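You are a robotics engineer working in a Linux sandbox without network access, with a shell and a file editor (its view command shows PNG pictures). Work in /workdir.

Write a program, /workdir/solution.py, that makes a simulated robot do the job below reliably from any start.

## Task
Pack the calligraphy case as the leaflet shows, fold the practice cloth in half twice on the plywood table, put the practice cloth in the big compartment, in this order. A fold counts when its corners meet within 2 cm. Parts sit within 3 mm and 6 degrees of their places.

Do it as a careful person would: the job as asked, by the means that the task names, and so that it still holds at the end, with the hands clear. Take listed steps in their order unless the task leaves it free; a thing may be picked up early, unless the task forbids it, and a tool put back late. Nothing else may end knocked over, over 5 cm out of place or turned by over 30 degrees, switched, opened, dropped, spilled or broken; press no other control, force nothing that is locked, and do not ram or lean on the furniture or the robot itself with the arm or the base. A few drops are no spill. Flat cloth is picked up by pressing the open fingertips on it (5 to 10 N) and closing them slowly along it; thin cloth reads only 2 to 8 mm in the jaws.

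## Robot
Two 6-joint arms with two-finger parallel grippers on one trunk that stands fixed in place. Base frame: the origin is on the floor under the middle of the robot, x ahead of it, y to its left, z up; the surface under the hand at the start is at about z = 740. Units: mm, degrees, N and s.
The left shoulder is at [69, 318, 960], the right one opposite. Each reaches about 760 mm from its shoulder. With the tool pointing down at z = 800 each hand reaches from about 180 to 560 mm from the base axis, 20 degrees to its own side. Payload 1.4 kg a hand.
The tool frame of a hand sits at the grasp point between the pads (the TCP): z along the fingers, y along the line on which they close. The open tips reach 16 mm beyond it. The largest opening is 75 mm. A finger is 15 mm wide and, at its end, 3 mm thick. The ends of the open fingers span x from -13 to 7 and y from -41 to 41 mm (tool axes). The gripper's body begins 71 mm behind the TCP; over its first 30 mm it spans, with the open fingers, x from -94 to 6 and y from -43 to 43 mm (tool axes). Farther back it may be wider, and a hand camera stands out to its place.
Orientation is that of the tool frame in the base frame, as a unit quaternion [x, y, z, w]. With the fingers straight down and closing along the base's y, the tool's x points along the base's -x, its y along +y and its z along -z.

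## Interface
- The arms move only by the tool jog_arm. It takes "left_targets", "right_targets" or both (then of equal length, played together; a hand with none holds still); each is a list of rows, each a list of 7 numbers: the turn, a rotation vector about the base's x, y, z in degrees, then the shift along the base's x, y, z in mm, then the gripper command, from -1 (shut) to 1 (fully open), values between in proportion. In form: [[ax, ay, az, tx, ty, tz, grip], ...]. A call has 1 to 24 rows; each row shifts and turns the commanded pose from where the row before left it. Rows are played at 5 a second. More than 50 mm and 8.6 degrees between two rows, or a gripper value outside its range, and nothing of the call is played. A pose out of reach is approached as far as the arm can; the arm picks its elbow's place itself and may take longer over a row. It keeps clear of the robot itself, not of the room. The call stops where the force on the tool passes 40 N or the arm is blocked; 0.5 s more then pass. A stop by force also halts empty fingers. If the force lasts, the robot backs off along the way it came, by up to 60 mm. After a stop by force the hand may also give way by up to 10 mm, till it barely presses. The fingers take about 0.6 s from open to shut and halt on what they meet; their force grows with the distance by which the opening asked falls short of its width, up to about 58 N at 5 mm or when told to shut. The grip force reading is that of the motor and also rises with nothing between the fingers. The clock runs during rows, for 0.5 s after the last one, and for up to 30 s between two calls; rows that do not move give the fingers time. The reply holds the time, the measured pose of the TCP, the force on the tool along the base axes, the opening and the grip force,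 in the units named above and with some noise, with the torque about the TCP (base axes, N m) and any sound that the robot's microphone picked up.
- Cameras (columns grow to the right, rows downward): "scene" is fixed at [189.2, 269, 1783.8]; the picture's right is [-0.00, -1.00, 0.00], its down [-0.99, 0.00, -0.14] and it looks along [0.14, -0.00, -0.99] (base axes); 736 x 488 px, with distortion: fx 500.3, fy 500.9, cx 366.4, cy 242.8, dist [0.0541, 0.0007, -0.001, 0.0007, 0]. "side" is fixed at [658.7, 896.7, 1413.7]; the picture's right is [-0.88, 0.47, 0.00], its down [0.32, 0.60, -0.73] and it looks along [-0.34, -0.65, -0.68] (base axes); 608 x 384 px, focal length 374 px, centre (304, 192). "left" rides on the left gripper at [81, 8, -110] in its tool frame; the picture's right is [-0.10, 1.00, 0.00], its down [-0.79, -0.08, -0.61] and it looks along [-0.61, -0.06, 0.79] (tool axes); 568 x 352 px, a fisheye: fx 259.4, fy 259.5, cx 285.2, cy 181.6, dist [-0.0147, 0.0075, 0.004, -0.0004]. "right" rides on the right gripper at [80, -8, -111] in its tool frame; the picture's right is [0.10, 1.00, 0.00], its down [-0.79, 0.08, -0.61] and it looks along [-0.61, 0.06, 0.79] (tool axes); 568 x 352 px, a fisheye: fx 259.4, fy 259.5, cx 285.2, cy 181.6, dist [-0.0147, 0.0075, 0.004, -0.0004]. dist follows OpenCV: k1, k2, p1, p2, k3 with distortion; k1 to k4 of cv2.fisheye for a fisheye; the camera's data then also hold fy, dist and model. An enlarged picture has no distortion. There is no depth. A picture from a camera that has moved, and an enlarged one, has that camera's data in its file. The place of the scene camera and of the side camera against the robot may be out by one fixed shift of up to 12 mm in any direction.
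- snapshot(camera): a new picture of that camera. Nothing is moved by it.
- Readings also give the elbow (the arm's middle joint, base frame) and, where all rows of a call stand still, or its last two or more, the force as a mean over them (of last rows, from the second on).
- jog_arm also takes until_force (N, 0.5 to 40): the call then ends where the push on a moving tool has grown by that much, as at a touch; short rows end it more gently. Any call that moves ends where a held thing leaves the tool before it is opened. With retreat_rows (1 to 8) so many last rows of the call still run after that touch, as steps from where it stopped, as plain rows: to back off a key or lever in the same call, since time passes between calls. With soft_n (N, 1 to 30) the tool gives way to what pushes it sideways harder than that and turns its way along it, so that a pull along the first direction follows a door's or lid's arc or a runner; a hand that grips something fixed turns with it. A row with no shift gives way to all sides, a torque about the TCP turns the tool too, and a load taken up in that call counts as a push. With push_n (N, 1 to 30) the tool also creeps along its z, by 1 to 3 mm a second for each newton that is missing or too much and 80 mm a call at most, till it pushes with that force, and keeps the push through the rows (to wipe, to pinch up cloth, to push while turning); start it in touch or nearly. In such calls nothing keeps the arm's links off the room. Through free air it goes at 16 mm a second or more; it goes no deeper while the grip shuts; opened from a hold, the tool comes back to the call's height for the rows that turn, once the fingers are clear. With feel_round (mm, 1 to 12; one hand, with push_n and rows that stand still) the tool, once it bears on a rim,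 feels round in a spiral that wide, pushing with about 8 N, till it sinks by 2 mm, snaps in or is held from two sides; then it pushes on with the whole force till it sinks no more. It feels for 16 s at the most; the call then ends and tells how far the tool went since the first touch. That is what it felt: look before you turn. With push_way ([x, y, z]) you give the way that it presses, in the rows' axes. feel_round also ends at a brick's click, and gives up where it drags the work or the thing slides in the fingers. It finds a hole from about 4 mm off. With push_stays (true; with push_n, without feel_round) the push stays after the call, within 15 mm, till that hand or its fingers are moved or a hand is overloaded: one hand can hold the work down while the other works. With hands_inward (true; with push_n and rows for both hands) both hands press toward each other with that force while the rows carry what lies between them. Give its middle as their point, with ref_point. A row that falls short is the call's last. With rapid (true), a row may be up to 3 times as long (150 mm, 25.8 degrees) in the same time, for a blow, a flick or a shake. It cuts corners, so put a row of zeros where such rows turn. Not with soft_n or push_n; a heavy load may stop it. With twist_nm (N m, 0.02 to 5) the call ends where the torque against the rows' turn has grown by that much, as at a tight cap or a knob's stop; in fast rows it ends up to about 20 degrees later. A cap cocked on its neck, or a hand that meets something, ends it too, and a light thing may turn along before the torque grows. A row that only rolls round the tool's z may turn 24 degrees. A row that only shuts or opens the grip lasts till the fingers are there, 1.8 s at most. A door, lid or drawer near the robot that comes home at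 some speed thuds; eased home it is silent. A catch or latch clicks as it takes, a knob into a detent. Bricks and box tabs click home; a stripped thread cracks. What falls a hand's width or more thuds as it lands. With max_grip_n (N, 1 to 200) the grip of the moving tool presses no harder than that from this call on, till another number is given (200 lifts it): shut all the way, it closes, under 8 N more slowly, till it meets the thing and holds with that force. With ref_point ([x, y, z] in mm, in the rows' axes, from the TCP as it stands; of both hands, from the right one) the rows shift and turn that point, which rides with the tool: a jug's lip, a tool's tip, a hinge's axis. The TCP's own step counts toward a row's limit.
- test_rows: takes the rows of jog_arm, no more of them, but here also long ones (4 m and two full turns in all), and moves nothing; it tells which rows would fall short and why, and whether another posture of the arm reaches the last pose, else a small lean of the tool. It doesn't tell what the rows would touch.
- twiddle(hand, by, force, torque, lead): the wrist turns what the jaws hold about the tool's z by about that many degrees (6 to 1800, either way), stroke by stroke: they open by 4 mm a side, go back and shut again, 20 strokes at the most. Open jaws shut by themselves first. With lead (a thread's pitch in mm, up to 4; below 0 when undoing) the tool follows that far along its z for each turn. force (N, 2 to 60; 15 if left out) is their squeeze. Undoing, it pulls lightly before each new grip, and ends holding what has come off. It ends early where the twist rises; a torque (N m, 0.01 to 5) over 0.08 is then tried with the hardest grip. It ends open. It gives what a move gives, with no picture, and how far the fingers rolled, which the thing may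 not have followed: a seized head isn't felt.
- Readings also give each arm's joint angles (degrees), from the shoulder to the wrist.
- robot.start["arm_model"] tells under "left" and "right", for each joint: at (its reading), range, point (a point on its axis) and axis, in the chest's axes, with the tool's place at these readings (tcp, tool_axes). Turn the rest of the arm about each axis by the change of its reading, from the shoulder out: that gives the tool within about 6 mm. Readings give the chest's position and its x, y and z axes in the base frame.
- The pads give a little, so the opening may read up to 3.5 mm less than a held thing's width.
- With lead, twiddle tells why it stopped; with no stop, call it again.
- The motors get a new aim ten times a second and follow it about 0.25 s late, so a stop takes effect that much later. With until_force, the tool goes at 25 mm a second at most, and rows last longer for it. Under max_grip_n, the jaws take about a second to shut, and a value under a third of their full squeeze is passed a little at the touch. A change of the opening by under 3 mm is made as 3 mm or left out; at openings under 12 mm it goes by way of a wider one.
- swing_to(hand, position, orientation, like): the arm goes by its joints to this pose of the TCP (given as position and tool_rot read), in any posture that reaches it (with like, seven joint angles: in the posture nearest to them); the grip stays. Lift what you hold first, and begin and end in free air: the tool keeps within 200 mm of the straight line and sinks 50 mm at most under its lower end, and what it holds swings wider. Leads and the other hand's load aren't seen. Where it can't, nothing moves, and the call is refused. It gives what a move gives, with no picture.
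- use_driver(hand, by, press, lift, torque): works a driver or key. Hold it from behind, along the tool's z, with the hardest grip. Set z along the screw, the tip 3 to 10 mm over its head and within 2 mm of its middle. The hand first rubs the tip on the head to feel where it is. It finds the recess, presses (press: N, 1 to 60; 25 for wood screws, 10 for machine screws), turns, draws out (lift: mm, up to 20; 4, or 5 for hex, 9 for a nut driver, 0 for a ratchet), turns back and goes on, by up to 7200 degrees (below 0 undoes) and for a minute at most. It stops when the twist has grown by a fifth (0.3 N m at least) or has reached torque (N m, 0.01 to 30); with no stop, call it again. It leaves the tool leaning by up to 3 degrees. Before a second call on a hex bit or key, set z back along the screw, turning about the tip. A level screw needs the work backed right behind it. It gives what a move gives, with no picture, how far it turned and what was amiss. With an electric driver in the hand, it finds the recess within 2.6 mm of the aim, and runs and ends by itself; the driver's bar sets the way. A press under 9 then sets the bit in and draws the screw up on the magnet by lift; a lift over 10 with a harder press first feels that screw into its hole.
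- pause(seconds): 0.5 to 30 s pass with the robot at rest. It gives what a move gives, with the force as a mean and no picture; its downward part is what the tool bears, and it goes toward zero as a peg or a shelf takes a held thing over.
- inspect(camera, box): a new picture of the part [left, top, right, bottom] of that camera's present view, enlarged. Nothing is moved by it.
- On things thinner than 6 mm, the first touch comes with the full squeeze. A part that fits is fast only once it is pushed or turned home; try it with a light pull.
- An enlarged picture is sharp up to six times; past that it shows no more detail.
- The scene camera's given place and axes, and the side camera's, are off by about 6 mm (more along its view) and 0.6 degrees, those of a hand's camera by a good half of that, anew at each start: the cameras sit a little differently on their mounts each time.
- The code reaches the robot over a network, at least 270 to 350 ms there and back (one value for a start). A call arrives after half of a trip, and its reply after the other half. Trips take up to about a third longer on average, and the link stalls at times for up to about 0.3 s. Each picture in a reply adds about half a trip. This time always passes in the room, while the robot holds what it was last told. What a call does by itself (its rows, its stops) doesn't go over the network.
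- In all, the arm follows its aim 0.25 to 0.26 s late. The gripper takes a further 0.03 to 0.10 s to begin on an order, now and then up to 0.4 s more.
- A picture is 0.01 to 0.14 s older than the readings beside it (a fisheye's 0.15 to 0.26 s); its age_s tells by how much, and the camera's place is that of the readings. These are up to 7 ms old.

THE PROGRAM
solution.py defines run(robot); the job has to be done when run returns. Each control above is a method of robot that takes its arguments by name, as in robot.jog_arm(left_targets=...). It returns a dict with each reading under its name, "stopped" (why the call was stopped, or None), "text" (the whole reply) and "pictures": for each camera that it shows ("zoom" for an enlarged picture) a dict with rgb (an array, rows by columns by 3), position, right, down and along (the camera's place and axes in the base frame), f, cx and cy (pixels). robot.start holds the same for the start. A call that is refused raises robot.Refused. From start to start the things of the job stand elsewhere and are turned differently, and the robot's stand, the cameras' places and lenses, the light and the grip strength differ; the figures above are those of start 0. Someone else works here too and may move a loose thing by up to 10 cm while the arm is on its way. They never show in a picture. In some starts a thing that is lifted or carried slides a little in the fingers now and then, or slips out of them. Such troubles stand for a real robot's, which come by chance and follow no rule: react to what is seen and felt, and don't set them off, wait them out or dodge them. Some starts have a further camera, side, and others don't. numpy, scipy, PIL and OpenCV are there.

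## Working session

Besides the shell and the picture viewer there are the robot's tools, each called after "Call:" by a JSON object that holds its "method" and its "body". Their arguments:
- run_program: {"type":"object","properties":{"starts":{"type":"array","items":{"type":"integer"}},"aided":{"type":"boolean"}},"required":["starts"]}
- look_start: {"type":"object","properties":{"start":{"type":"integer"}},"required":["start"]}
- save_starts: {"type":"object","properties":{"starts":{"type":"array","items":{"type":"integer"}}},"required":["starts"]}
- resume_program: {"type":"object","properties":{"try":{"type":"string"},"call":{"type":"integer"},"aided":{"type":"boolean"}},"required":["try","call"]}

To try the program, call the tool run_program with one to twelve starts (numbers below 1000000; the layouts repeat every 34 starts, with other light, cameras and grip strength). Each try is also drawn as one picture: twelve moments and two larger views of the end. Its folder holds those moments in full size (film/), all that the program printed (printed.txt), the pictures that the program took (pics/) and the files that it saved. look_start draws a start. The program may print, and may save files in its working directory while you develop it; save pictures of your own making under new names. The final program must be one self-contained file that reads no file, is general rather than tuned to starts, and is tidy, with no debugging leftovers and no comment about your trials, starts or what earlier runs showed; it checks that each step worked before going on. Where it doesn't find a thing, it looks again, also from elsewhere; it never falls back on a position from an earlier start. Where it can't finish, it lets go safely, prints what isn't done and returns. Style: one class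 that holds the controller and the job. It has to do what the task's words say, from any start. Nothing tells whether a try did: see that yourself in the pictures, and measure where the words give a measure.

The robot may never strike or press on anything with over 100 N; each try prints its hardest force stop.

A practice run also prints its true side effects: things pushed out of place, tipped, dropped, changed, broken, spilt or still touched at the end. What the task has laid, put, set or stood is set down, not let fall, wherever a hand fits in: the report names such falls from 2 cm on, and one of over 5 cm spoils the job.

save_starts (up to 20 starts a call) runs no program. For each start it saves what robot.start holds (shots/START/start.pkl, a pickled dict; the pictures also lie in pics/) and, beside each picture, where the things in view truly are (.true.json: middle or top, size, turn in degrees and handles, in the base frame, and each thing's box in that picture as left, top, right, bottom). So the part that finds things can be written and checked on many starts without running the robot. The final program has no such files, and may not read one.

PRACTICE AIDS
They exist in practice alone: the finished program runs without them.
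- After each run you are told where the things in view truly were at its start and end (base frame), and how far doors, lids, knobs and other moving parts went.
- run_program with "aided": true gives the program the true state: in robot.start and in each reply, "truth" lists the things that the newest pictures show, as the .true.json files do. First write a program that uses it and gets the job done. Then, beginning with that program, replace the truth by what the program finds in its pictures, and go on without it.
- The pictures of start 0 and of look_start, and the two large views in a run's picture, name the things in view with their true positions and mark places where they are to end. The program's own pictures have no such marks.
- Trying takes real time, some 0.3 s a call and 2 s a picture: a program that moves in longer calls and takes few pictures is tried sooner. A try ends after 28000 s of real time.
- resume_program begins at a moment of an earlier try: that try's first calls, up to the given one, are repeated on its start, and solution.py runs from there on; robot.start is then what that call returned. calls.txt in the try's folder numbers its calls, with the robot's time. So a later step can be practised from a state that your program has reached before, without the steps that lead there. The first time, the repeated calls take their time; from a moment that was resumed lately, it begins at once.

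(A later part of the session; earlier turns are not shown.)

```bash
cd /workdir && cat src/20_vision.py; cat dev/sol_pack.py; cat dev/trace_.py; cat dev/t75.py; cat dev/t43.py
```

```text
# ------------------------------------------------------------------------------------------ shapes

def rectangle(length, width, z, at=(0, 0)):
    corners = ((1, 1), (-1, 1), (-1, -1), (1, -1))
    return np.array([[at[0] + a * length / 2, at[1] + b * width / 2, z] for a, b in corners], float)


def block(length, width, bottom, top, at=(0, 0)):
    return np.vstack([rectangle(length, width, z, at) for z in (bottom, top)])


def circle(radius, z, at=(0, 0), count=32):
    a = np.arange(count) * 2 * np.pi / count
    return np.c_[at[0] + radius * np.cos(a), at[1] + radius * np.sin(a), np.full(count, float(z))]


def lathe(*profile, count=32):
    return np.vstack([circle(radius, z, count=count) for radius, z in profile])


def make_shape(solids, marks=()):
    """A union of convex solids (point sets), with the edges that can show in a picture.

    A mark is a closed line on the surface: its points, the normal of its face (None for a band
    round the shape) and its polarity (1 if it is darker inside, else 0).
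    """
    planes, edges = [], []
    for points in solids:
        hull = ConvexHull(points)
        planes.append(np.unique(hull.equations.round(5), axis=0))
        for i, (corners, neighbours) in enumerate(zip(hull.simplices, hull.neighbors)):
            for k, j in enumerate(neighbours):
                n1, n2 = hull.equations[i, :3], hull.equations[j, :3]
                if j > i and n1 @ n2 < 0.9999:
                    a, b = points[np.delete(corners, k)]
                    if np.cross(n1, n2) @ (b - a) < 0:
                        a, b = b, a
                    edges.append([*a, *b, *n1, *n2, n1 @ n2 < 0.8, 0])
    for points, normal, polarity in marks:
        for a, b in zip(points, np.roll(points, -1, 0)):
            n = unit((a + b) / 2 - points.mean(0)) if normal is None else normal
            edges.append([*a, *b, *n, *n, 1, polarity])
    e = np.array(edges, float)
    return Record(solids=list(solids), points=np.vstack(solids), planes=planes, a=e[:, :3],
                  b=e[:, 3:6], n1=e[:, 6:9], n2=e[:, 9:12], sharp=e[:, 12] > 0, polarity=e[:, 13],
                  polished=False)


def skin(shape, spacing):
    """Points spread over the surfaces of a shape's solids, in no order."""
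    points = [shape.points]
    for solid in shape.solids:
        for a, b, c in solid[ConvexHull(solid).simplices]:
            steps = np.linspace(0, 1, 2 + int(norm(np.array([b - a, c - a, c - b])).max() / spacing))
            u, v = grid(steps, steps)
            points.append((a + np.outer(u, b - a) + np.outer(v, c - a))[u + v < 1.001])
    points = np.vstack(points)
    kept = np.unique(np.round(points / spacing), axis=0, return_index=True)[1]
    return points[np.random.default_rng(0).permutation(kept)]


def ray_depth(shape, eye, rays):
    """How far each unit ray from the eye goes before it enters the shape; infinite if it misses."""
    depth = np.full(len(rays), np.inf)
    for planes in shape.planes:
        slope = rays @ planes[:, :3].T
        slope[np.abs(slope) < 1e-9] = 1e-9
        t = -(planes[:, :3] @ eye + planes[:, 3] + 0.05) / slope
        enter, leave = np.where(slope < 0, t, -np.inf).max(1), np.where(slope > 0, t, np.inf).min(1)
        depth = np.where((enter < leave) & (leave > 0), np.minimum(depth, enter), depth)
    return depth


def hidden(body, eye, points):
    """Which of the points the body hides from the eye."""
    back = inverse(body.pose)
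    eye = apply(back, eye)
    sight = apply(back, points) - eye
    rays, out = unit(sight), np.zeros(len(points), bool)
    centre = body.shape.points.mean(0)
    near = norm(np.cross(centre - eye, rays)) < norm(body.shape.points - centre).max()
    if near.any():
        out[near] = ray_depth(body.shape, eye, rays[near]) < norm(sight[near]) - 0.4
    return out


# ---------------------------------------------------------------------------------------- pictures

def camera_pose(picture):
    T = shift(picture['position'])
    axes = np.array([picture[k] for k in ('right', 'down', 'along')], float).T
    T[:3, :3] = Rotation.from_matrix(axes).as_matrix()
    return T


def make_view(picture, carrier, mount=np.eye(4), white=None, blockers=()):
    """A picture from a camera that sits at mount on a carrier (anything with a pose).

    The blockers are shapes that ride on the carrier and hide part of the picture.
    """
    smooth = cv2.GaussianBlur((picture['rgb'].astype(np.float32) / 255) ** 0.75, (0, 0), 0.7)
    return Record(picture=picture, image=smooth, carrier=carrier, mount=mount, white=white,
                  blockers=blockers)


def riders(view):
    return [Record(shape=shape, pose=view.carrier.pose) for shape in view.blockers]


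def eye_pose(view):
    return view.carrier.pose @ view.mount


def pixels(lens, points):
    """The pixel indices of points given in the camera's axes."""
    x, y, z = np.moveaxis(points, -1, 0)
    k = lens.get('dist')
    if lens.get('model') == 'fisheye':
        r = np.hypot(x, y) + 1e-12
        t = np.arctan2(r, z)
        scale = t * np.polyval([*k[3::-1], 1], t * t) / r
        u, v = x * scale, y * scale
    else:
        u, v = x / np.maximum(z, 1), y / np.maximum(z, 1)
        if lens.get('model') == 'radial':
            r2 = u * u + v * v
            scale = np.polyval([k[4], k[1], k[0], 1], r2)
            u, v = (u * scale + 2 * k[2] * u * v + k[3] * (r2 + 2 * u * u),
                    v * scale + 2 * k[3] * u * v + k[2] * (r2 + 2 * v * v))
    f = lens['f']
    return np.stack([f * u + lens['cx'], lens.get('fy', f) * v + lens['cy']], -1) - 0.5


def project(view, points):
    return pixels(view.picture, apply(inverse(eye_pose(view)), points))


def in_picture(view, uv, margin=3):
    lens = view.picture
    size = np.array(lens['rgb'].shape[1::-1])
    inside = ((uv > margin) & (uv < size - 1 - margin)).all(-1)
    if lens.get('model') == 'fisheye':
        inside &= norm(uv - (lens['cx'], lens['cy'])) < 1.08 * lens['f'] - margin
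    return inside


def sample(image, uv):
    """The image at a two-dimensional array of pixel positions."""
    uv = uv.astype(np.float32)
    return cv2.remap(image, uv[..., 0], uv[..., 1], cv2.INTER_LINEAR,
                     borderMode=cv2.BORDER_REPLICATE)


def outline(view, body, spacing, others=()):
    """Points along the body's visible edges, spacing pixels apart, and their outward normals.

    The sides of a polished body mirror the ground, so only the edges of its top count.
    """
    shape, to_camera = body.shape, inverse(eye_pose(view)) @ body.pose
    eye = origin(inverse(to_camera))
    sight = unit(eye - shape.a)
    f1, f2 = (sight * shape.n1).sum(1), (sight * shape.n2).sum(1)
    rim = (f1 > 0) != (f2 > 0)
    shown = rim | (shape.sharp & (f1 > 0.05) & (f2 > 0.05))
    if shape.polished:
        shown &= np.maximum(shape.n1 @ body.pose[2, :3], shape.n2 @ body.pose[2, :3]) > 0.5
    shown = np.flatnonzero(shown)
    along = shape.b - shape.a
    lengths = norm(along[shown]) * view.picture['f'] / norm(eye - (shape.a + along / 2)[shown])
    ends = np.cumsum(lengths)
    stations = np.arange(spacing / 2, lengths.sum(), spacing)
    k = np.searchsorted(ends, stations)
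    edge = shown[k]
    points = shape.b[edge] - along[edge] * ((ends[k] - stations) / lengths[k])[:, None]
    seen = apply(to_camera, points)
    uv = pixels(view.picture, seen)
    keep = np.flatnonzero((seen[:, 2] > 20) & in_picture(view, uv))
    for other in [body, *riders(view), *(b for b in others if b is not body)]:
        keep = keep[~hidden(other, origin(eye_pose(view)), apply(body.pose, points[keep]))]
    edge = edge[keep]
    way = unit(along[edge]) * np.where(f1[edge] > 0, 0.1, -0.1)[:, None]
    ahead = pixels(view.picture, seen[keep] + way @ to_camera[:3, :3].T)
    return Record(points=points[keep], uv=uv[keep], rim=rim[edge], polarity=shape.polarity[edge],
                  normal=unit(ahead - uv[keep])[:, ::-1] * [-1, 1])


def seek_edges(view, line, reach):
    """For each outline point: how far along its normal the likeliest edge lies, and its weight."""
    steps = np.arange(-reach - 1, reach + 1.01, 0.5)
    across = line.uv[:, None] + steps[:, None] * line.normal[:, None]
    tangent = line.normal[:, None, ::-1] * [1, -1]
    profile = sum(sample(view.image, across + k * tangent) for k in (-1.2, 0, 1.2)) / 3
    change = profile[:, 2:] - profile[:, :-2]
    slope = np.where(line.polarity[:, None] * change.sum(2) < 0, 0, norm(change))
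    middle, steps = slope[:, 1:-1], steps[2:-2]
    peaks = (middle >= slope[:, :-2]) & (middle > slope[:, 2:]) & (middle > 0.006)
    merit = peaks * np.sqrt(middle) * np.exp(-(steps / reach) ** 2)
    row, k = np.arange(len(merit)), merit.argmax(1)
    before, peak, after = slope[row, k], slope[row, k + 1], slope[row, k + 2]
    offset = steps[k] + 0.25 * (before - after) / np.minimum(before - 2 * peak + after, -1e-9)
    weight = np.where(merit[row, k] > 0, np.minimum(1, peak / 0.03), 0)
    return np.where(weight > 0, offset, 0), weight


def doubt_about(pose, frame, spreads):
    """The covariance, in a pose's own axes, of turns about and shifts along the axes of a frame."""
    T = inverse(pose) @ frame
    carry = np.kron(np.eye(2), T[:3, :3])
    carry[3:, :3] = np.radians(np.cross(origin(T), T[:3, :3].T).T)
    return carry @ np.diag(np.square(spreads)) @ carry.T


def unknown(thing, spread, prior=None):
    """A pose to be fitted, with its prior: six spreads, or a covariance, in its own axes."""
    spread = np.asarray(spread, float)
    covariance = np.diag(spread ** 2) if spread.ndim == 1 else spread
    return Record(thing=thing, prior=thing.pose if prior is None else prior,
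                  weight=np.linalg.inv(covariance))


def align(views, bodies, unknowns, reaches, others=(), spacing=5):
    """Move the unknown poses (of bodies or camera carriers) till the bodies' edges meet the views'.

    Edges are sought within each of the reaches (pixels) in turn. Returns, for each body, how many
    outline points were in view and what share of them found its edge, and the information that
    the edges hold on the unknowns.
    """
    slots = {id(u.thing): slice(6 * k, 6 * k + 6) for k, u in enumerate(unknowns)}
    size = 6 * len(unknowns)
    information = np.zeros((size, size))
    for reach in reaches:
        rows, offsets, weights, owners = [], [], [], []
        for view in views:
            for number, body in enumerate(bodies):
                line = outline(view, body, spacing, [*bodies, *others])
                if not len(line.uv):
                    continue
                offset, weight = seek_edges(view, line, reach)
                world = apply(body.pose, line.points)
                slope = np.stack([((project(view, world + 0.05 * d) - line.uv) * line.normal).sum(1)
                                  for d in np.eye(3)], 1) / 0.05
                row = np.zeros((len(world), size))
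                for thing, sign in ((body, 1), (view.carrier, -1)):
                    if id(thing) in slots:
                        own, lever = sign * slope @ thing.pose[:3, :3], apply(inverse(thing.pose), world)
                        row[:, slots[id(thing)]] = np.c_[np.radians(np.cross(lever, own)), own]
                rows.append(row)
                offsets.append(offset)
                weights.append(weight)
                owners.append(np.full(len(world), number))
        if not rows:
            return Record(count=np.zeros(len(bodies)), share=np.zeros(len(bodies)),
                          information=information)
        J, offset, weight, owner = map(np.concatenate, (rows, offsets, weights, owners))
        prior, pull, step = np.zeros((size, size)), np.zeros(size), np.zeros(size)
        for u in unknowns:
            k = slots[id(u.thing)]
            prior[k, k], pull[k] = u.weight, u.weight @ untwist(inverse(u.thing.pose) @ u.prior)
        for narrowing in (2, 3, 4, 5):
            scale = max(0.7, reach / narrowing)
            trust = weight / (1 + ((offset - J @ step) / scale) ** 2) ** 2 * 0.3 / scale
            information = (J.T * trust) @ J
            step = np.linalg.solve(information + prior, (J.T * trust) @ offset + pull)
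        for u in unknowns:
            u.thing.pose = u.thing.pose @ twist(step[slots[id(u.thing)]])
    leeway = np.array([2 if body.shape.polished else 1 for body in bodies])
    met = np.minimum(1, 2 * weight) * (np.abs(offset - J @ step) < leeway[owner])
    count = np.bincount(owner, minlength=len(bodies))
    return Record(count=count, share=np.bincount(owner, met, len(bodies)) / np.maximum(count, 1),
                  information=information)


def best_slide(view, bodies, span, others=(), spacing=9):
    """The shift of the bodies' outlines in the picture, within span pixels, that meets most edges."""
    lines = [outline(view, body, spacing, [*bodies, *others]) for body in bodies]
    uv, normal, polarity = (np.concatenate([getattr(line, key) for line in lines])
                            for key in ('uv', 'normal', 'polarity'))
    if not len(uv):
        return np.zeros(2)
    steps = np.linspace(-span, span, 2 * int(span / 1.5) + 1)
    slides = np.stack(grid(steps, steps), 1)
    moved = uv + slides[:, None]
    change = sample(view.image, moved + 1.2 * normal) - sample(view.image, moved - 1.2 * normal)
    slope = np.where(polarity * change.sum(2) < 0, 0, norm(change))
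    return slides[np.tanh(slope / 0.06).mean(1).argmax()]


def plan_view(view, low, high, z, cell):
    """The colours on the plane at height z, rows along x and columns along y; NaN where unseen."""
    xs, ys = np.arange(low[0], high[0], cell), np.arange(low[1], high[1], cell)
    points = np.stack(np.broadcast_arrays(xs[:, None], ys, z), -1)
    uv = project(view, points)
    colour = sample(view.picture['rgb'], uv).astype(np.float32) + 1
    return np.where(in_picture(view, uv, 0)[..., None], colour, np.nan)


import sys; sys.path.insert(0,'/workdir/dev')
from trace_ import *
def work(job):
    job.prepare()
    for k,part in enumerate(job.parts):
        checkpoint(job,f'p{k}')
        job.pack(part)
    checkpoint(job,'packed')
def run(robot): guarded(robot,work)
"""dev only: logging of the part handling"""
from rig import *
import rig
def tru(name):
    t=STATE.truth if isinstance(STATE.truth,list) else STATE.truth.get('things',[]) if STATE.truth else []
    key={'beige brush':'beige writing brush','brown brush':'brown writing brush','paperweight':'brass paperweight','paste pot':'seal paste pot','ink stone':'ink stone','pot cover':'paste pot cover','stone cover':'ink stone cover','seal':'stone seal','ink bottle':'black ink bottle'}.get(name)
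    return [(x['centre'],x['yaw'],x['tilt']) for x in t if x['name']==key]
def pose(T): return 'None' if T is None else f'{origin(T).round(1)} yaw {heading(T[:3,0]):.1f} lean {angle_between(T[:3,2],UP):.1f}'
def save(view,bodies,tag,others=(),scale=2):
    os.makedirs('ov',exist_ok=True); cv2.imwrite(f'ov/{STATE.n:04d}_{tag}.jpg',draw(view,[b for b in bodies if b.pose is not None],scale,others),[cv2.IMWRITE_JPEG_QUALITY,88])
def rec(r,part,view,spot,reach,field,others,expected=None):
    log('recognise',part.name,f'merit {r.merit:.2f}',[(round(float(f.edges),2),round(float(f.colour),2)) for f in r.fits[:5]],pose(r.pose),'moved',None if expected is None else (origin(r.pose)-origin(expected)).round(1),'true',tru(part.name))
    if expected is not None: save(view,[part],'rec',others)
after(M,'recognise',rec)
def planned(r,s,part): 
    T=part.pose@r.entry.pose; log('PLAN',part.name,r.hand,'grasp',origin(r.grasp.pose).round(1),'cost',r.grasp.cost,'' if r.entry is r.grasp else 'ASKEW %s'%untwist(inverse(r.grasp.pose)@r.entry.pose).round(),'tool',origin(T).round(),'tilt',round(angle_between(T[:3,2],-UP)),'q',true_links(r.hand,T,s.arms[r.hand].errors).round())
after(Job,'plan',planned)
after(Job,'destination',lambda r,s,part,plan:log('dest',pose(inverse(s.case.pose)@r[0]),r[1]))
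after(Job,'pick',lambda r,s,part,plan:log('PICK',part.name,r,'gap',s.arms[plan.hand].gap))
def pre_hold(s,hand,view,resting=False): return s.arms[hand].hold,time.process_time()
def held(r,p,s,hand,view,resting=False):
    arm=s.arms[hand]; part=arm.held; d=untwist(arm.hold@inverse(p[0])); d[3:]=origin(arm.hold)-origin(p[0])
    txt=''
    if hand=='right' and not resting:
        f=s.misfit(part,part.pose); txt=f'beside {f.beside:.2f} above {f.above:.1f} off {untwist(inverse(f.seat)@part.pose)}'
    log('hold',hand,r,LAST.fit.count,LAST.fit.share,'change',d,txt,'cpu',round(time.process_time()-p[1],2),'true',tru(part.name),'est',pose(part.pose)); save(view,[part,s.case,s.board],'hold',s.bodies(part))
after(Job,'measure_hold',held,pre_hold)
after(Job,'insert',lambda r,s,hand,part:log('INSERT',part.name,r))
def packed(r,s,part):
    f=s.misfit(part,part.pose); log('PACKED',part.name,f'beside {f.beside:.2f} above {f.above:.2f}')
after(Job,'pack',packed)
after(Job,'set_gap',lambda r,s,hand,gap,*a,**k:log('gap',hand,gap,'->',s.arms[hand].gap))
after(Job,'survey',lambda r,s:log('SURVEY',[(p.name,None if p.pose is None else origin(p.pose).round().tolist()) for p in s.parts if not p.packed]))
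def guarded(robot,fn):
    robot=Recorder(robot); job=STATE.job=Job(robot)
    try: fn(job)
    except Exception as e:
        log(traceback.format_exc()); print('FAILED',repr(e)[:200],'at call',STATE.n)
after(Job,'aim',lambda r,s,hand,part,seat:log('aim mm',(r[0]*r[1])[[1,3,4,5]]))
def checkpoint(job,tag):
    d={k:v for k,v in vars(job).items() if k!='robot'}; pickle.dump((d,job.robot.start),open(f'ck_{STATE.n}_{tag}.pkl','wb'))
def restore(job,f):
    d,start=pickle.load(open(f,'rb')); new=make_parts()
    for p,o in zip(new,d['parts']): p.pose,p.packed=o.pose,o.packed
    for k,shape in (('case',CASE),('board',BOARD),('rails',RAILS),('leaflet',LEAFLET),('trunk',TRUNK)): d[k].shape=shape
    d['parts']=new; vars(job).update(d); job.robot.start=start
from cl import *
from t43 import job_for
import sys
def full(k):
    j=job_for(k); del j.obstacles; p=j.robot.start['pictures']['scene']; whole=make_view(p,j.overhead,white=j.white('scene',p))
    j.leaflet.pose=find_leaflet(whole,j.case); j.table=find_table(whole,[j.case,j.board]); return j
def fake(frame,l,w): return cloth_shape(np.float32(apply(frame,[(x,y,0) for x in(-18,l-18) for y in(-w/2,w/2)])[:,:2]),heading(frame[:3,0]))
def flat(T,more=0): return shift(origin(T)*(1,1,0)+741*UP)@turn(Z,heading(T[:3,0])+more)
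if __name__=='__main__':
  seen=set()
  for k in range(34):
    j=job_for(k); cx,cy=origin(j.case.pose)[:2].round()
    if (cx,cy) in seen: continue
    seen.add((cx,cy))
    if len(seen)%2!=int(sys.argv[1]): continue
    j=full(k); t=time.process_time(); print(k,int(cx),int(cy),end=' ')
    try:
        p=j.plan_first_fold(cloth_shape(np.float32(j.C[:,:2]),0),int(sys.argv[2])); print(about(p))
        p=j.plan_second_fold(fake(flat(p.frames[-1],180),171,274)); print('    ',about(p))
        p=j.plan_stowing(fake(flat(p.frames[-1]),137,171)); print('    ',about(p),round(time.process_time()-t),flush=True)
    except Exception as e: print('ERR',repr(e))
from world import *
import pickle
def job_for(k):
    t=truth(k); W=world(t)
    class R: start=start(k)
    j=Job(R); j.case,j.board,j.rails=W.case,W.board,W.rails; j.leaflet.pose=None
    L=[x for x in t if 'leaflet' in x['name']]
    j.obstacles=lambda but=None: widened(height_field([*j.bodies(but),j.trunk]),2)
    for p in j.parts:
        p.pose=j.seats(p)[0]; p.packed=True
    j.C=np.array([x for x in t if x['name']=='practice cloth'][0]['own_corners'])*[1,1,0]+[0,0,741]
    return j
def ang(p,frames):
    return {h[0]:[int(angle_between(T[:3,2],-UP)) for T in p.paths[h]] for h in SIDE} if np.isfinite(p.cost) else ''
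if __name__=='__main__':
  seen=set()
  for k in range(34):
    j=job_for(k); cx,cy=origin(j.case.pose)[:2].round()
    if (cx,cy) in seen: continue
    seen.add((cx,cy)); C0=shift(j.C.mean(0))@turn(Z,-1.4); out=[]
    x0=max(cx-175,215)
    for th,side in((-90,1),(-90,-1),(-75,1),(-75,-1)):
        # side=+1: flaps toward frame +x = -y (toward the case)
        ext=(274*abs(np.cos(np.radians(th)))+171*abs(np.sin(np.radians(th))))/2; ex=(274*abs(np.sin(np.radians(th)))+171*abs(np.cos(np.radians(th))))/2
        H=shift((x0+ex,cy+188+24+ext,741))@turn(Z,th); E=H@shift((-side*85,0,0))
        p=j.duet(draping(C0,E,171,side),274-28)
        F=H@turn(Z,90); q=j.duet([F],171-32)
        out.append(f'{p.cost:.0f}/{q.cost:.0f}')
    print(k,(int(cx),int(cy)),*out,flush=True)
```

```bash
cd /workdir && cat dev/rig.py | head -120; ls runs | tail -5; ls runs/016_start35 | head -40; tail -5 runs/016_start35/log.txt | cut -c1-250; cat dev/l.py; cat dev/lg.sh
```

```text
"""dev only: recording proxy, replay, tracing, drawing"""
import os
os.environ['OMP_NUM_THREADS']=os.environ['OPENBLAS_NUM_THREADS']='1'
import sys,pickle,time,copy,functools,traceback,numpy as np,cv2
sys.path.insert(0,'/workdir/dev')
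import main as M
from main import *
np.set_printoptions(precision=2,suppress=True,linewidth=220)
def pack(r):
    r=dict(r); r['pictures']={k:{**p,'rgb':cv2.imencode('.png',p['rgb'],[cv2.IMWRITE_PNG_COMPRESSION,1])[1]} for k,p in (r.get('pictures') or {}).items()}; return r
def unpack(r):
    r=dict(r); r['pictures']={k:{**p,'rgb':cv2.imdecode(p['rgb'],1)} for k,p in (r.get('pictures') or {}).items()}; return r
STATE=Record(f=None,n=0,t=0,truth={},depth=0,job=None)
def log(*a):
    print(f'[{STATE.n:3d} {STATE.t:5.0f}]'+' '*STATE.depth,*a,file=STATE.f or sys.stdout,flush=True)
def seen(r):
    STATE.t=r.get('time_s',STATE.t)
    if r.get('truth'): STATE.truth=r['truth']
class Recorder:
    def __init__(s,robot):
        s.robot=robot; s.start=robot.start; s.Refused=robot.Refused; s.f=open('calls.pkl','wb'); pickle.dump(('start',{},pack(s.start)),s.f); STATE.f=open('log.txt','w'); seen(s.start)
    def __getattr__(s,name):
        def call(**kw):
            try: r=getattr(s.robot,name)(**kw)
            except s.Refused as e:
                log('REFUSED',name,e); pickle.dump((name,kw,str(e)),s.f); s.f.flush(); raise
            STATE.n+=1; seen(r); pickle.dump((name,kw,pack(r)),s.f); s.f.flush()
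            if r.get('stopped') or 'out of reach' in r.get('text',''): log('STOP',name,r['text'][:300].replace('\n',' | '))
            return r
        return call
def calls(d):
    f=open(d+'/calls.pkl','rb'); out=[]
    while True:
        try: out.append(pickle.load(f))
        except (EOFError,pickle.UnpicklingError): return out
class Done(BaseException): pass
class Replay:
    class Refused(Exception): pass
    def __init__(s,d,until=None): s.c=calls(d); s.start=unpack(s.c[0][2]); s.k=0; s.until=until; STATE.n=0; seen(s.start)
    def __getattr__(s,name):
        def call(**kw):
            s.k+=1
            if s.k>=len(s.c) or s.c[s.k][0]!=name or (s.until and STATE.n>=s.until): raise Done(s.k,name)
            r=s.c[s.k][2]
            if isinstance(r,str): raise s.Refused(r)
            STATE.n+=1; seen(r); return unpack(r)
        return call
def after(owner,name,fn,before=None):
    old=getattr(owner,name); static=isinstance(getattr(owner,'__dict__',{}).get(name),staticmethod)
    @functools.wraps(old)
    def new(*a,**k):
        pre=before(*a,**k) if before else None
        r=old(*a,**k)
        try: fn(r,*a,**k) if not before else fn(r,pre,*a,**k)
        except Exception: log('trace error',traceback.format_exc())
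        return r
    setattr(owner,name,staticmethod(new) if static else new)
def draw(view,bodies,scale=1,others=(),colour=(0,255,0)):
    im=cv2.resize(view.picture['rgb'][:,:,::-1],None,fx=scale,fy=scale,interpolation=cv2.INTER_CUBIC)
    for b in bodies:
        for u in outline(view,b,3/scale,[*bodies,*others]).uv: cv2.circle(im,tuple(int(round(x*16)) for x in (u+.5)*scale-.5),8,colour,-1,cv2.LINE_AA,4)
    return im
LAST=Record(fit=None,n=0)
def keep(r,*a,**k): LAST.fit=r; LAST.n+=1
after(M,'align',keep)
def pre(s,hand,view,*a,**k): LAST.n=0; return view.carrier.pose,time.process_time(),np.sqrt(np.diag(s.tool_doubt(hand)[1]))
after(Job,'localise',lambda r,p,s,hand,view,*a,**k:log('localise',hand,r,'tries',LAST.n,LAST.fit.count,LAST.fit.share,'corr',untwist(inverse(p[0])@view.carrier.pose),'sd',p[2],'cpu',round(time.process_time()-p[1],2)),pre)
after(Job,'find_mount',lambda r,s,hand,*a:log('mount',hand,r,origin(s.arms[hand].mount),untwist(inverse(s.arms[hand].given_mount)@s.arms[hand].mount)))
after(Job,'find_furniture',lambda r,s:log('case',untwist(s.case.pose),'board',untwist(s.board.pose),LAST.fit.share,'cam',untwist(inverse(camera_pose(s.robot.start['pictures']['scene']))@s.overhead.pose)))
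def moved(r,s,paths,*a,**k):
    for h,p in paths.items():
        T=np.reshape(p,(-1,4,4))[-1]; N=s.tool(h); arm=s.arms[h]
        log('move',h,'' if r else 'STOPPED','to',origin(T).round(1),'err',(origin(N)-origin(T)).round(1),untwist(N@inverse(T))[:3].round(1),'lead',(backward(h,arm.command)-arm.q).round(1),'gap',arm.gap)
after(Job,'move',moved)
047_start3
047_start37
047_start43
047_start71
047_start77
calls.pkl
calls.txt
ck_508_packed.pkl
film
film.png
log.txt
ov
pics
printed.txt
solution.py
[506   925] gap right 50 -> 49.5
[507   928] move right  to [ 431.1 -409.6  839.3] err [ 1.8 -1.  -2.6] [ 0.1  0.4 -0.1] lead [ 0.2 -2.3  0.1  0.5  0.1 -0.2] gap 49.5
[508   928] localise right True tries 1 [465   0] [0.9 0. ] corr [-0.02 -0.   -0.02 -0.14  0.46  0.2 ] sd [0.16 0.19 0.2  0.79 0.62 0.57] cpu 0.06
[508   928] recognise ink bottle merit 0.86 [(0.92, 0.24), (0.92, 0.25), (0.94, 0.22), (0.43, 0.24), (0.44, 0.24)] [ 427.7 -409.4  784.7] yaw -150.4 lean 0.4 moved [ 0.4 -1.1 -0.3] true [([423.0, -408.0, 785.0], -129.0, 0)]
[508   928] PACKED ink bottle beside 0.96 above -0.20
import sys,re,glob
d=sorted(glob.glob(f'/workdir/runs/{sys.argv[1]}*'))[0]; a,b=int(sys.argv[2]),int(sys.argv[3]); pat=sys.argv[4] if len(sys.argv)>4 else '.'; w=int(sys.argv[5]) if len(sys.argv)>5 else 200
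for l in open(d+'/log.txt'):
    m=re.match(r'\[ *(\d+)',l)
    if m and a<=int(m[1])<=b and re.search(pat,l):
        l=re.sub(r'np.float64\(([^)]*)\)',r'\1',l.rstrip()); l=re.sub(r'\[ +','[',l); l=re.sub(r' +',' ',l); l=re.sub(r'\.0?(?=[ ,\])])','',l); print(l[:w])
#!/bin/bash
for d in $(ls -d /workdir/runs/$1_start* | sort -t t -k3 -n); do echo "== ${d##*start}"; grep '##' $d/log.txt | sed 's/^[^#]*## //' | grep -v "${2:-^steep \[\|^f1 pinch\|^f1 hang}" | sed 's/np.int64//g' | cut -c1-150; done
```

```bash
cd /workdir && cat dev/lab24.py dev/lab25.py solution.py; cat dev/t22.py; cat dev/world.py; cat dev/t79.py
```

```text
from cl import *
def pin(r,s,plan): s.E=plan.frames[-1]; log('##','f1 pinch',r,' '.join(m.split('(')[0] for m in STATE.meas if 'g0(' not in m),s.gaps()); said()
after(Job,'pinch',pin)
class L24(CL):
    forced=0; force=5; pace=24; spins=(-90,-75,-105,-120,-60,-135)
    def state(s,c,tag):
        log('##',tag,s.diff(),'size',c_(c.size),'at',c_(origin(c.frame)[:2]),'%.0f'%heading(c.frame[:3,0])); s.shot(tag,origin(c.frame),420)
    def let_go(s,hands):
        if hands==['right'] and s.tag=='f1': log('## f1',s.diff()); s.tag='f2'
        Job.let_go(s,hands)
    def note(s,r):
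        Job.note(s,r)
        if s.tag=='f1' and s.arms['left'].grip<-.9 and 'mean' in r['text'] and s.tool('left')[2,3]>890 and not getattr(s,'hung',0):
            s.hung=1; H=s.corners(); log('## hang',c_(H[:,2]-TABLE),s.diff(H))
        return r
def folded(j):
    j.setup()
    q=j.fold(j.find_cloth(origin(j.case.pose)+(16,359,0))); j.state(q,'f2'); j.tag='rot'
    goal=origin(q.frame).copy(); goal[1]=j.case.pose[1,3]+395; j.E=j.E@turn(Z,180)
    q=j.turn_round(q,180,goal); j.state(q,'rot'); j.tag='in'; checkpoint(j,'turned'); return q
def probe(j,q,side,depth,roll,gap,rows,skim,go=False):
    crease=crease_between(*near_side(q,q.frame@turn(Z,90),(side-40,side+40))); p=j.solo('right',towing(crease,j.case.pose@shift((-side,0,0)),depth,roll,gap),j.keep_out())
    if not np.isfinite(p.cost): log('## no plan',roll,gap); return q
    g=j.scoop(p,gap,rows,skim); T=j.tool('right'); j.shot('shut',cam='right')
    if go and g<5.5:
        j.move({'right':[lift(2)@T,*p.path[1:]]},8); j.let_go(['right']); e=j.find_cloth(apply(j.case.pose,(0,95,0))); log('## tow',side,depth,roll,gap,rows,skim,'gap',g); j.state(e,'in'); return None
    j.set_gap('right',gap,3); back=shift(-30*crease[:3,0])@lift(3)@T; j.move({'right':[back,j.raised('right',back,70)]},10)
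    q=j.find_cloth(origin(q.frame)); log('## probe',side,depth,roll,gap,rows,skim,'gap',g,j.diff()); return q
from lab24 import *
class L25(L24):
    def flip(s,plan):
        S=plan.spine; log('## spine',c_(origin(S)[:2]),s.variant)
        for k,T in enumerate(plan.flip[:-1]):
            if k<3: continue
            s.move({'left':plan.flip[:4] if k==3 else T},12); C=apply(inverse(S),s.corners()); s.shot('flip',origin(S)+(90,-20,0),400)
            log('##  ',10+20*k,c_(apply(inverse(S)@s.tool('left'),16*UP)),c_(C[[0,3]]))
import sys; sys.path.insert(0,'/workdir/dev')
from lab25 import *
def work(j):
    n=start_number()//34%4; j.variant=((46,10),(70,10),(88,5),(25,10))[n]; j.setup()
    q=j.fold(j.find_cloth(origin(j.case.pose)+(16,359,0))); j.state(q,'f2')
def run(robot): guard(robot,work,L25)
from world import *
import re
class Fake:
    start=start(0)
def describe(j,p,plan):
    T=p.pose@plan.entry.pose; arm=j.arms[plan.hand]; arm.hold=inverse(plan.grasp.pose); place,final=j.destination(p,plan); U=place@plan.grasp.pose
    return place,final,('' if plan.entry is plan.grasp else f'ASKEW({p.name} {untwist(inverse(plan.grasp.pose)@plan.entry.pose).round().astype(int).tolist()} span {plan.entry.span:.0f})')+f"{plan.hand[0]}{angle_between(T[:3,2],-UP):.0f}>{angle_between(U[:3,2],-UP):.0f}"+('' if final else 'B' if place[1,3]>j.board.pose[1,3]-130 else 'C')
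for k in map(int,sys.argv[1:]):
    j=Job(Fake); W=world(truth(k)); j.case.pose,j.board.pose,j.rails.pose=W.case.pose,W.board.pose,W.board.pose
    pic=start(k)['pictures']['scene']; v=make_view(pic,Record(pose=camera_pose(pic)),white=white_point(pic['rgb'])); j.leaflet.pose=find_leaflet(v,j.case)
    for p,w in zip(j.parts,W.parts): p.pose=w.pose
    out=[]; t0=time.process_time()
    for p in j.parts:
        st=[]
        for _ in range(5):
            try: plan=j.plan(p)
            except RuntimeError:
                F=j.obstacles(p); T=p.pose@np.array([g.pose for g in p.grasps]); m=np.minimum(j.reach_margin('left',T),j.reach_margin('left',lift(14)@T))
                room=np.array([(headroom(F,apply(t,hand_points(g.width,10)[0]))-hand_points(g.width,10)[1]).min() for t,g in zip(T,p.grasps)])
                st.append(f'NONE({p.name} at {origin(p.pose).round()} r={norm(origin(p.pose)[:2]-(60,300)):.0f} lean {angle_between(p.pose[:3,2],UP):.0f} margin {m[room>0].max(initial=-99):.0f}/{m.max():.0f} room {room[m>2.5].max(initial=-99):.1f})'); break
            place,final,txt=describe(j,p,plan); st.append(txt); p.pose=place
            if final: break
        p.pose=j.seats(p)[0] if not final else lift(-p.drop)@p.pose; p.packed=True; out.append(' '.join(st))
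    print(k,' | '.join(o for o in out if 'NONE' in o or 'ASKEW' in o or o.count('>')!=2 or max(map(int,re.findall(r'\d+',o)))>30),flush=True)
from rig import *
from truth import truth,start
NAME={'beige writing brush':0,'brown writing brush':1,'brass paperweight':2,'seal paste pot':4,'ink stone':5,'paste pot cover':6,'ink stone cover':7,'stone seal':8,'black ink bottle':9}
PARTS=make_parts()
def world(t,tw=np.eye(4)):
    """bodies at their true poses (lying parts may be the wrong way round)"""
    b=[x for x in t if x['name']=='calligraphy parts board'][0]; B=tw@shift([*b['centre'][:2],740])@turn(Z,(b['yaw']+45)%90-45)
    c=[x for x in t if x['name']=='big compartment'][0]; C=tw@shift([c['top'][0],c['top'][1]-95,740])
    board,rails,case=Record(shape=BOARD,pose=B),Record(shape=RAILS,pose=B),Record(shape=CASE,pose=C)
    F=height_field([board,rails,case]); P=[copy.copy(p) for p in PARTS]
    for x in t:
        if x['name'] in NAME:
            k=NAME[x['name']]; k+=P[k].pose is not None; p=P[k]; T=tw@shift(x['centre'])@turn(Z,x['yaw']+90)
            if x['tilt']>60 and k>1: T=T@p.stances[1]
            if x['tilt']>60 and k>7: T=tw@shift(x['centre'])@turn(Z,x['yaw']+90)@p.stances[1]
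            p.pose=settled(p,T,F); p.true=x
    return Record(board=board,rails=rails,case=case,parts=P,field=F)
from lab16 import *
import sys,lab16,cl
d=sys.argv[1]; os.chdir(d); cv2.imwrite=lambda *a:None; lab16.checkpoint=lambda *a:None; lab16.log=lambda *a:None; STATE.f=open('/dev/null','w')
class R(L16):
    def rub(j,gap):
        def roll(): return [round(float(np.degrees(j.tool(h)[2,1])),2) for h in SIDE]
        def z(): return [round(float(j.tip_frame(h,np.eye(4))[2,3]-740),1) for h in SIDE]
        a=roll(); z0=z(); sd=[round(float(np.sqrt(j.tool_doubt(h)[1][0,0]+j.tool_doubt(h)[1][2,2]*.2)),2) for h in SIDE]; T={h:j.tool(h) for h in SIDE}; L16.rub(j,gap)
        print(d[-3:],j.tag,'roll',a,'->',roll(),'sd',sd,'z',z0,z(),'slid',[round(float(apply(inverse(T[h])@j.tool(h),16*UP)[1]),1) for h in SIDE],j.gaps())
j=R(Replay('.')); STATE.job=j; n=start_number()//34%8
try: j.setup(); j.first((220,238)[n%2]); j.second((90,40)[n//2%2])
except (Done,RuntimeError) as e: print('done',e)
```

```bash
cd /workdir && cat dev/cl.py; cat dev/build.py dev/ed.py; for d in runs/018_start*; do echo == $d; tail -3 $d/log.txt | cut -c1-200; done; grep -o 'cpu [0-9.]*' runs/016_start35/log.txt | awk '{s+=$2} END {print s, NR}'; ls -la --time-style=full-iso runs/016_start35/{solution.py,log.txt,film.png}; head -3 runs/016_start35/calls.txt; awk '{print $NF}' runs/016_start35/calls.txt | head -3
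```

```text
"""cloth lab harness"""
from trace_ import *
import re
def start_number(): return int(re.search(r'start(\d+)',os.getcwd()).group(1))
def c_(a): return str(np.round(a).astype(int).tolist()).replace(' ','')
def angles(plan,k):
    out=[]
    for h in SIDE:
        G=plan.frames[k]@plan.grips[h][k]; R=turn(Z,-heading(plan.frames[k][:3,0]))@G; z=R[:3,2]
        out+=[np.degrees(np.arcsin(-z[1]*SIDE[h])),np.degrees(np.arctan2(z[0],-z[2]))]
    return c_(out)
def about(plan): E=plan.frames[-1]; return f'c{plan.cost:.0f} end{c_(origin(E)[:2])}/{heading(E[:3,0]):.0f} sp{c_([-np.sign(plan.grips[h][0][1,0]) for h in SIDE])} {angles(plan,0)}{angles(plan,-5)}{angles(plan,-1)}'
class CL(Job):
    shots=0; tag='f1'; E=np.eye(4)
    def setup(s):
        for hand in SIDE: s.swing(hand, forward(hand, PARKED * [SIDE[hand], 1, 1, 1, 1, 1]))
        s.find_furniture(); T=s.robot.start['truth']; c=s.true('calligraphy case',T)
        s.tw=s.case.pose@inverse(shift([*c['centre'][:2],740])) if c else s.case.pose@inverse(shift([*(np.array(s.true('big compartment')['top'][:2])-(0,95)),740]))
        for h in ('right','left'): s.calibrate(h); s.park(h,20)
        from world import world
        for p,q in zip(s.parts,world(T,s.tw).parts): p.pose=q.pose
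    def true(s,name,t=None):
        x=[x for x in (t or STATE.truth) if x['name']==name]; return x[0] if x else None
    def corners(s):
        s.robot.snapshot(camera='scene'); return apply(s.tw,s.true('practice cloth')['own_corners'])
    def diff(s,C=None):
        C=s.corners() if C is None else C
        Q=apply(inverse(shift(origin(s.E))@turn(Z,heading(s.E[:3,0]))),C)[:,:2]
        return c_([Q[0]-Q[3],Q[1]-Q[2]]) if s.tag=='f1' else c_(Q[[0,2,1]]-Q[3])+f' spread {norm(C[:,None]-C).max():.0f}'
    def shot(s,tag,centre=None,width=480,cam='scene'):
        p=s.scene_view(centre,width).picture if cam=='scene' else s.robot.snapshot(camera=cam)['pictures'][cam]
        cv2.imwrite(f'x{s.shots:02d}_{tag}.png',p['rgb'][:,:,::-1]); s.shots+=1
    def shots2(s,tag):
        for h in SIDE: s.shot(s.tag+tag+'_'+h,cam=h)
    def hand_view(s,hand):
        v=Job.hand_view(s,hand); STATE.view=v; return v
    def gaps(s): return [s.arms[h].gap for h in SIDE]
def keepview(tag):
    j=STATE.job; cv2.imwrite(f'x{j.shots:02d}_{j.tag}{tag}.png',STATE.view.picture['rgb'][:,:,::-1]); j.shots+=1
def po(r,view,frame,lines,*a): STATE.meas.append(f'x{r.offset:.1f}'+(f'g{r.gather:.0f}' if a else '')+f'({r.score:.2f})'); keepview('row' if a else 'aim')
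after(M,'print_offset',po); STATE.meas=[]

def said():
    m=' '.join(STATE.meas); STATE.meas=[]; return m
def guard(robot,work,cls=CL):
    j=cls(Recorder(robot)); STATE.job=j
    try: work(j)
    except Exception as e: log(traceback.format_exc()); print('FAILED',repr(e)[:100])
import glob
open('/workdir/dev/main.py','w').write(''.join(open(f).read() for f in sorted(glob.glob('/workdir/src/[0-9]*.py'))))
def sub(f,a,b):
    f='/workdir/src/'+f; s=open(f).read(); assert s.count(a)==1,(f,a,s.count(a)); open(f,'w').write(s.replace(a,b))
def between(f,a,b,new):
    """replace from the start of a up to the start of b"""
    f='/workdir/src/'+f; s=open(f).read(); assert s.count(a)==1,(f,a,s.count(a)); i=s.index(a); j=s.index(b,i+1) if b else len(s); open(f,'w').write(s[:i]+new+s[j:])
== runs/018_start0
    raise RuntimeError(f'the {part.name} would not go into its place')
RuntimeError: the paperweight would not go into its place

== runs/018_start13
    raise RuntimeError(f'no hand can take the {part.name} where it lies')
RuntimeError: no hand can take the beige brush where it lies

== runs/018_start3
    raise RuntimeError(f'the {part.name} could not be set down')
RuntimeError: the ink stone could not be set down

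== runs/018_start31
    raise RuntimeError(f'the {part.name} was not found')
RuntimeError: the paste pot was not found

== runs/018_start33
    raise RuntimeError(f'no hand can take the {part.name} where it lies')
RuntimeError: no hand can take the seal where it lies

== runs/018_start8
    raise RuntimeError(f'no hand can take the {part.name} where it lies')
RuntimeError: no hand can take the paperweight where it lies

17 222
-rw-r--r-- 1 agent agent 1584272 1970-01-01 00:00:00.000000000 +0000 runs/016_start35/film.png
-rw-r--r-- 1 agent agent   91673 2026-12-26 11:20:56.092644904 +0000 runs/016_start35/log.txt
-rw-r--r-- 1 agent agent     393 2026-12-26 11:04:12.143905172 +0000 runs/016_start35/solution.py
1 1.8 s swing_to
2 4.4 s swing_to
3 4.7 s snapshot
swing_to
swing_to
snapshot
```

```bash
cd /workdir && python dev/l.py 018_start0 0 2000 'PLAN|PICK|INSERT|PACKED|dest|STOP' 170 | head -70
```

```text
[46 63] PLAN beige brush left grasp [-8 0 11.5] cost 0 tool [404 577 775] tilt 0 q [35 61 -29 -31 0 -35]
[52 75] STOP jog_arm time_s: 75.1 | left_position: [403.7, 571.6, 772.5] | left_tool_rot: [-0.035, 0.999, -0.022, -0.018] | left_contact_force: [0.2, 0.4, 0.3] | left_mea
[54 76] PICK beige brush True gap 10.6
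[56 79] dest [0 135 10] yaw -0 lean 0 False
[66 99] PLAN beige brush right grasp [-8 0 11.5] cost 0 tool [392 -6 761] tilt 0 q [39 56 -17 -38 1 -39]
[73 117] STOP jog_arm time_s: 117 | left_position: [308.7, 396, 1002.6] | left_tool_rot: [-0.207, 0.978, 0, -0.002] | left_contact_force: [-0.1, -0.1, 0.2] | left_mean fo
[75 118] PICK beige brush True gap 10.6
[77 122] dest [0.5 -9 27.5] yaw -0 lean 0 True
[85 134] INSERT beige brush True
[88 138] PACKED beige brush beside 0.81 above 0.85
[89 138] PLAN brown brush left grasp [-8 0 11.5] cost 0 tool [405 537 775] tilt 0 q [31 56 -18 -37 0 -31]
[95 154] STOP jog_arm time_s: 153.6 | left_position: [405, 530.5, 770.9] | left_tool_rot: [-0.029, 0.999, -0.022, -0.022] | left_contact_force: [-2.5, -0.3, 1.9] | left_m
[97 155] PICK brown brush True gap 10.6
[99 158] dest [0 135 10] yaw -0 lean 0 False
[109 176] PLAN brown brush right grasp [-8 0 11.5] cost 0 tool [391 -8 761] tilt 0 q [39 55 -16 -39 1 -39]
[116 194] STOP jog_arm time_s: 193.6 | left_position: [310.3, 393.3, 1002.8] | left_tool_rot: [-0.205, 0.979, -0.007, -0.004] | left_contact_force: [-0.3, 0.4, 0.2] | lef
[118 195] PICK brown brush True gap 10.6
[120 198] dest [0.5 -39 27.5] yaw -0 lean 0 True
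[128 210] INSERT brown brush True
[131 215] PACKED brown brush beside 1.55 above 0.03
[132 215] PLAN paperweight left grasp [0 -0 10.5] cost 0 tool [364 669 760] tilt 0 q [45 71 -44 -26 0 -51]
[142 236] PICK paperweight False gap 33.6
[143 236] PLAN paperweight left grasp [-32 10.4 0 ] cost 14 ASKEW [-22 -2 22 4 -4 -9] tool [397 660 769] tilt 32 q [32 78 -49 -23 31 -66]
[154 253] PICK paperweight True gap 17.7
[156 257] dest [-65 60 49] yaw 60 lean 90 False
[169 280] PLAN paperweight left grasp [-11.3 0 9.8] cost 0 tool [340 -78 800] tilt 45 q [-34 59 -12 -46 -46 89]
[179 300] PICK paperweight True gap 15.6
[181 303] dest [-65 95 13] yaw -90 lean 0 False
[194 325] PLAN paperweight right grasp [0 -0 16] cost 2 tool [334 -49 769] tilt 0 q [49 41 9 -50 1 42]
[202 346] PICK paperweight True gap 15.6
[204 349] dest [-56 -73 24.5] yaw 180 lean 0 True
[278 450] INSERT paperweight False
[280 453] dest [0 95 13] yaw 120 lean 0 False
[291 473] PLAN paperweight right grasp [-0 0 16] cost 2 tool [400 -41 769] tilt 0 q [44 47 -1 -45 1 76]
[301 491] PICK paperweight True gap 15.6
[303 495] dest [-65 95 13] yaw -60 lean 0 False
[314 516] PLAN paperweight right grasp [-0 0 16] cost 2 tool [333 -49 769] tilt 0 q [37 34 22 -55 1 -96]
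[321 528] PICK paperweight True gap 15.6
[323 531] dest [56 -73 24.5] yaw -0 lean 0 True
[335 550] INSERT paperweight True
[339 555] PLAN paperweight right grasp [-0 0 16] cost 2 tool [455 -216 782] tilt 2 q [11 49 -7 -39 1 -11]
[346 566] PICK paperweight True gap 15.6
[348 570] dest [-56 -73 24.5] yaw -0 lean 0 True
[422 674] INSERT paperweight False
[424 677] dest [65 135 13] yaw -30 lean 0 False
[435 696] PLAN paperweight right grasp [-0 0 16] cost 2 tool [467 -5 769] tilt 0 q [32 68 -41 -26 1 -63]
[442 708] PICK paperweight True gap 15.6
[444 711] dest [-56 -73 24.5] yaw -0 lean 0 True
[498 786] INSERT paperweight False
[500 788] dest [-65 95 13] yaw -60 lean 0 False
[508 802] PLAN paperweight right grasp [-0 0 16] cost 2 tool [335 -46 769] tilt 0 q [37 35 22 -56 1 -97]
[515 813] PICK paperweight True gap 15.6
[517 817] dest [56 -73 24.5] yaw -0 lean 0 True
[581 907] INSERT paperweight False
[583 909] dest [-65 95 13] yaw 90 lean 0 False
[595 928] PLAN paperweight right grasp [-0 0 16] cost 2 tool [336 -38 769] tilt 0 q [49 42 7 -49 1 42]
[602 940] PICK paperweight True gap 15.6
[604 944] dest [-56 -73 24.5] yaw -0 lean 0 True
[662 1025] INSERT paperweight False
[664 1027] dest [-65 95 13] yaw 90 lean 0 False
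[673 1042] PLAN paperweight right grasp [-0 0 16] cost 2 tool [334 -48 769] tilt 0 q [48 41 10 -51 1 41]
[680 1054] PICK paperweight True gap 15.6
[682 1057] dest [-56 -73 24.5] yaw -0 lean 0 True
[718 1112] INSERT paperweight False
[720 1114] dest [-65 95 13] yaw 90 lean 0 False
[732 1132] PLAN paperweight right grasp [-0 0 16] cost 2 tool [334 -47 769] tilt 0 q [49 41 10 -50 1 41]
[740 1145] PICK paperweight True gap 15.6
[742 1148] dest [-56 -73 24.5] yaw -0 lean 0 True
[822 1252] INSERT paperweight False
[824 1255] dest [-65 60 13] yaw -0 lean 0 False
```

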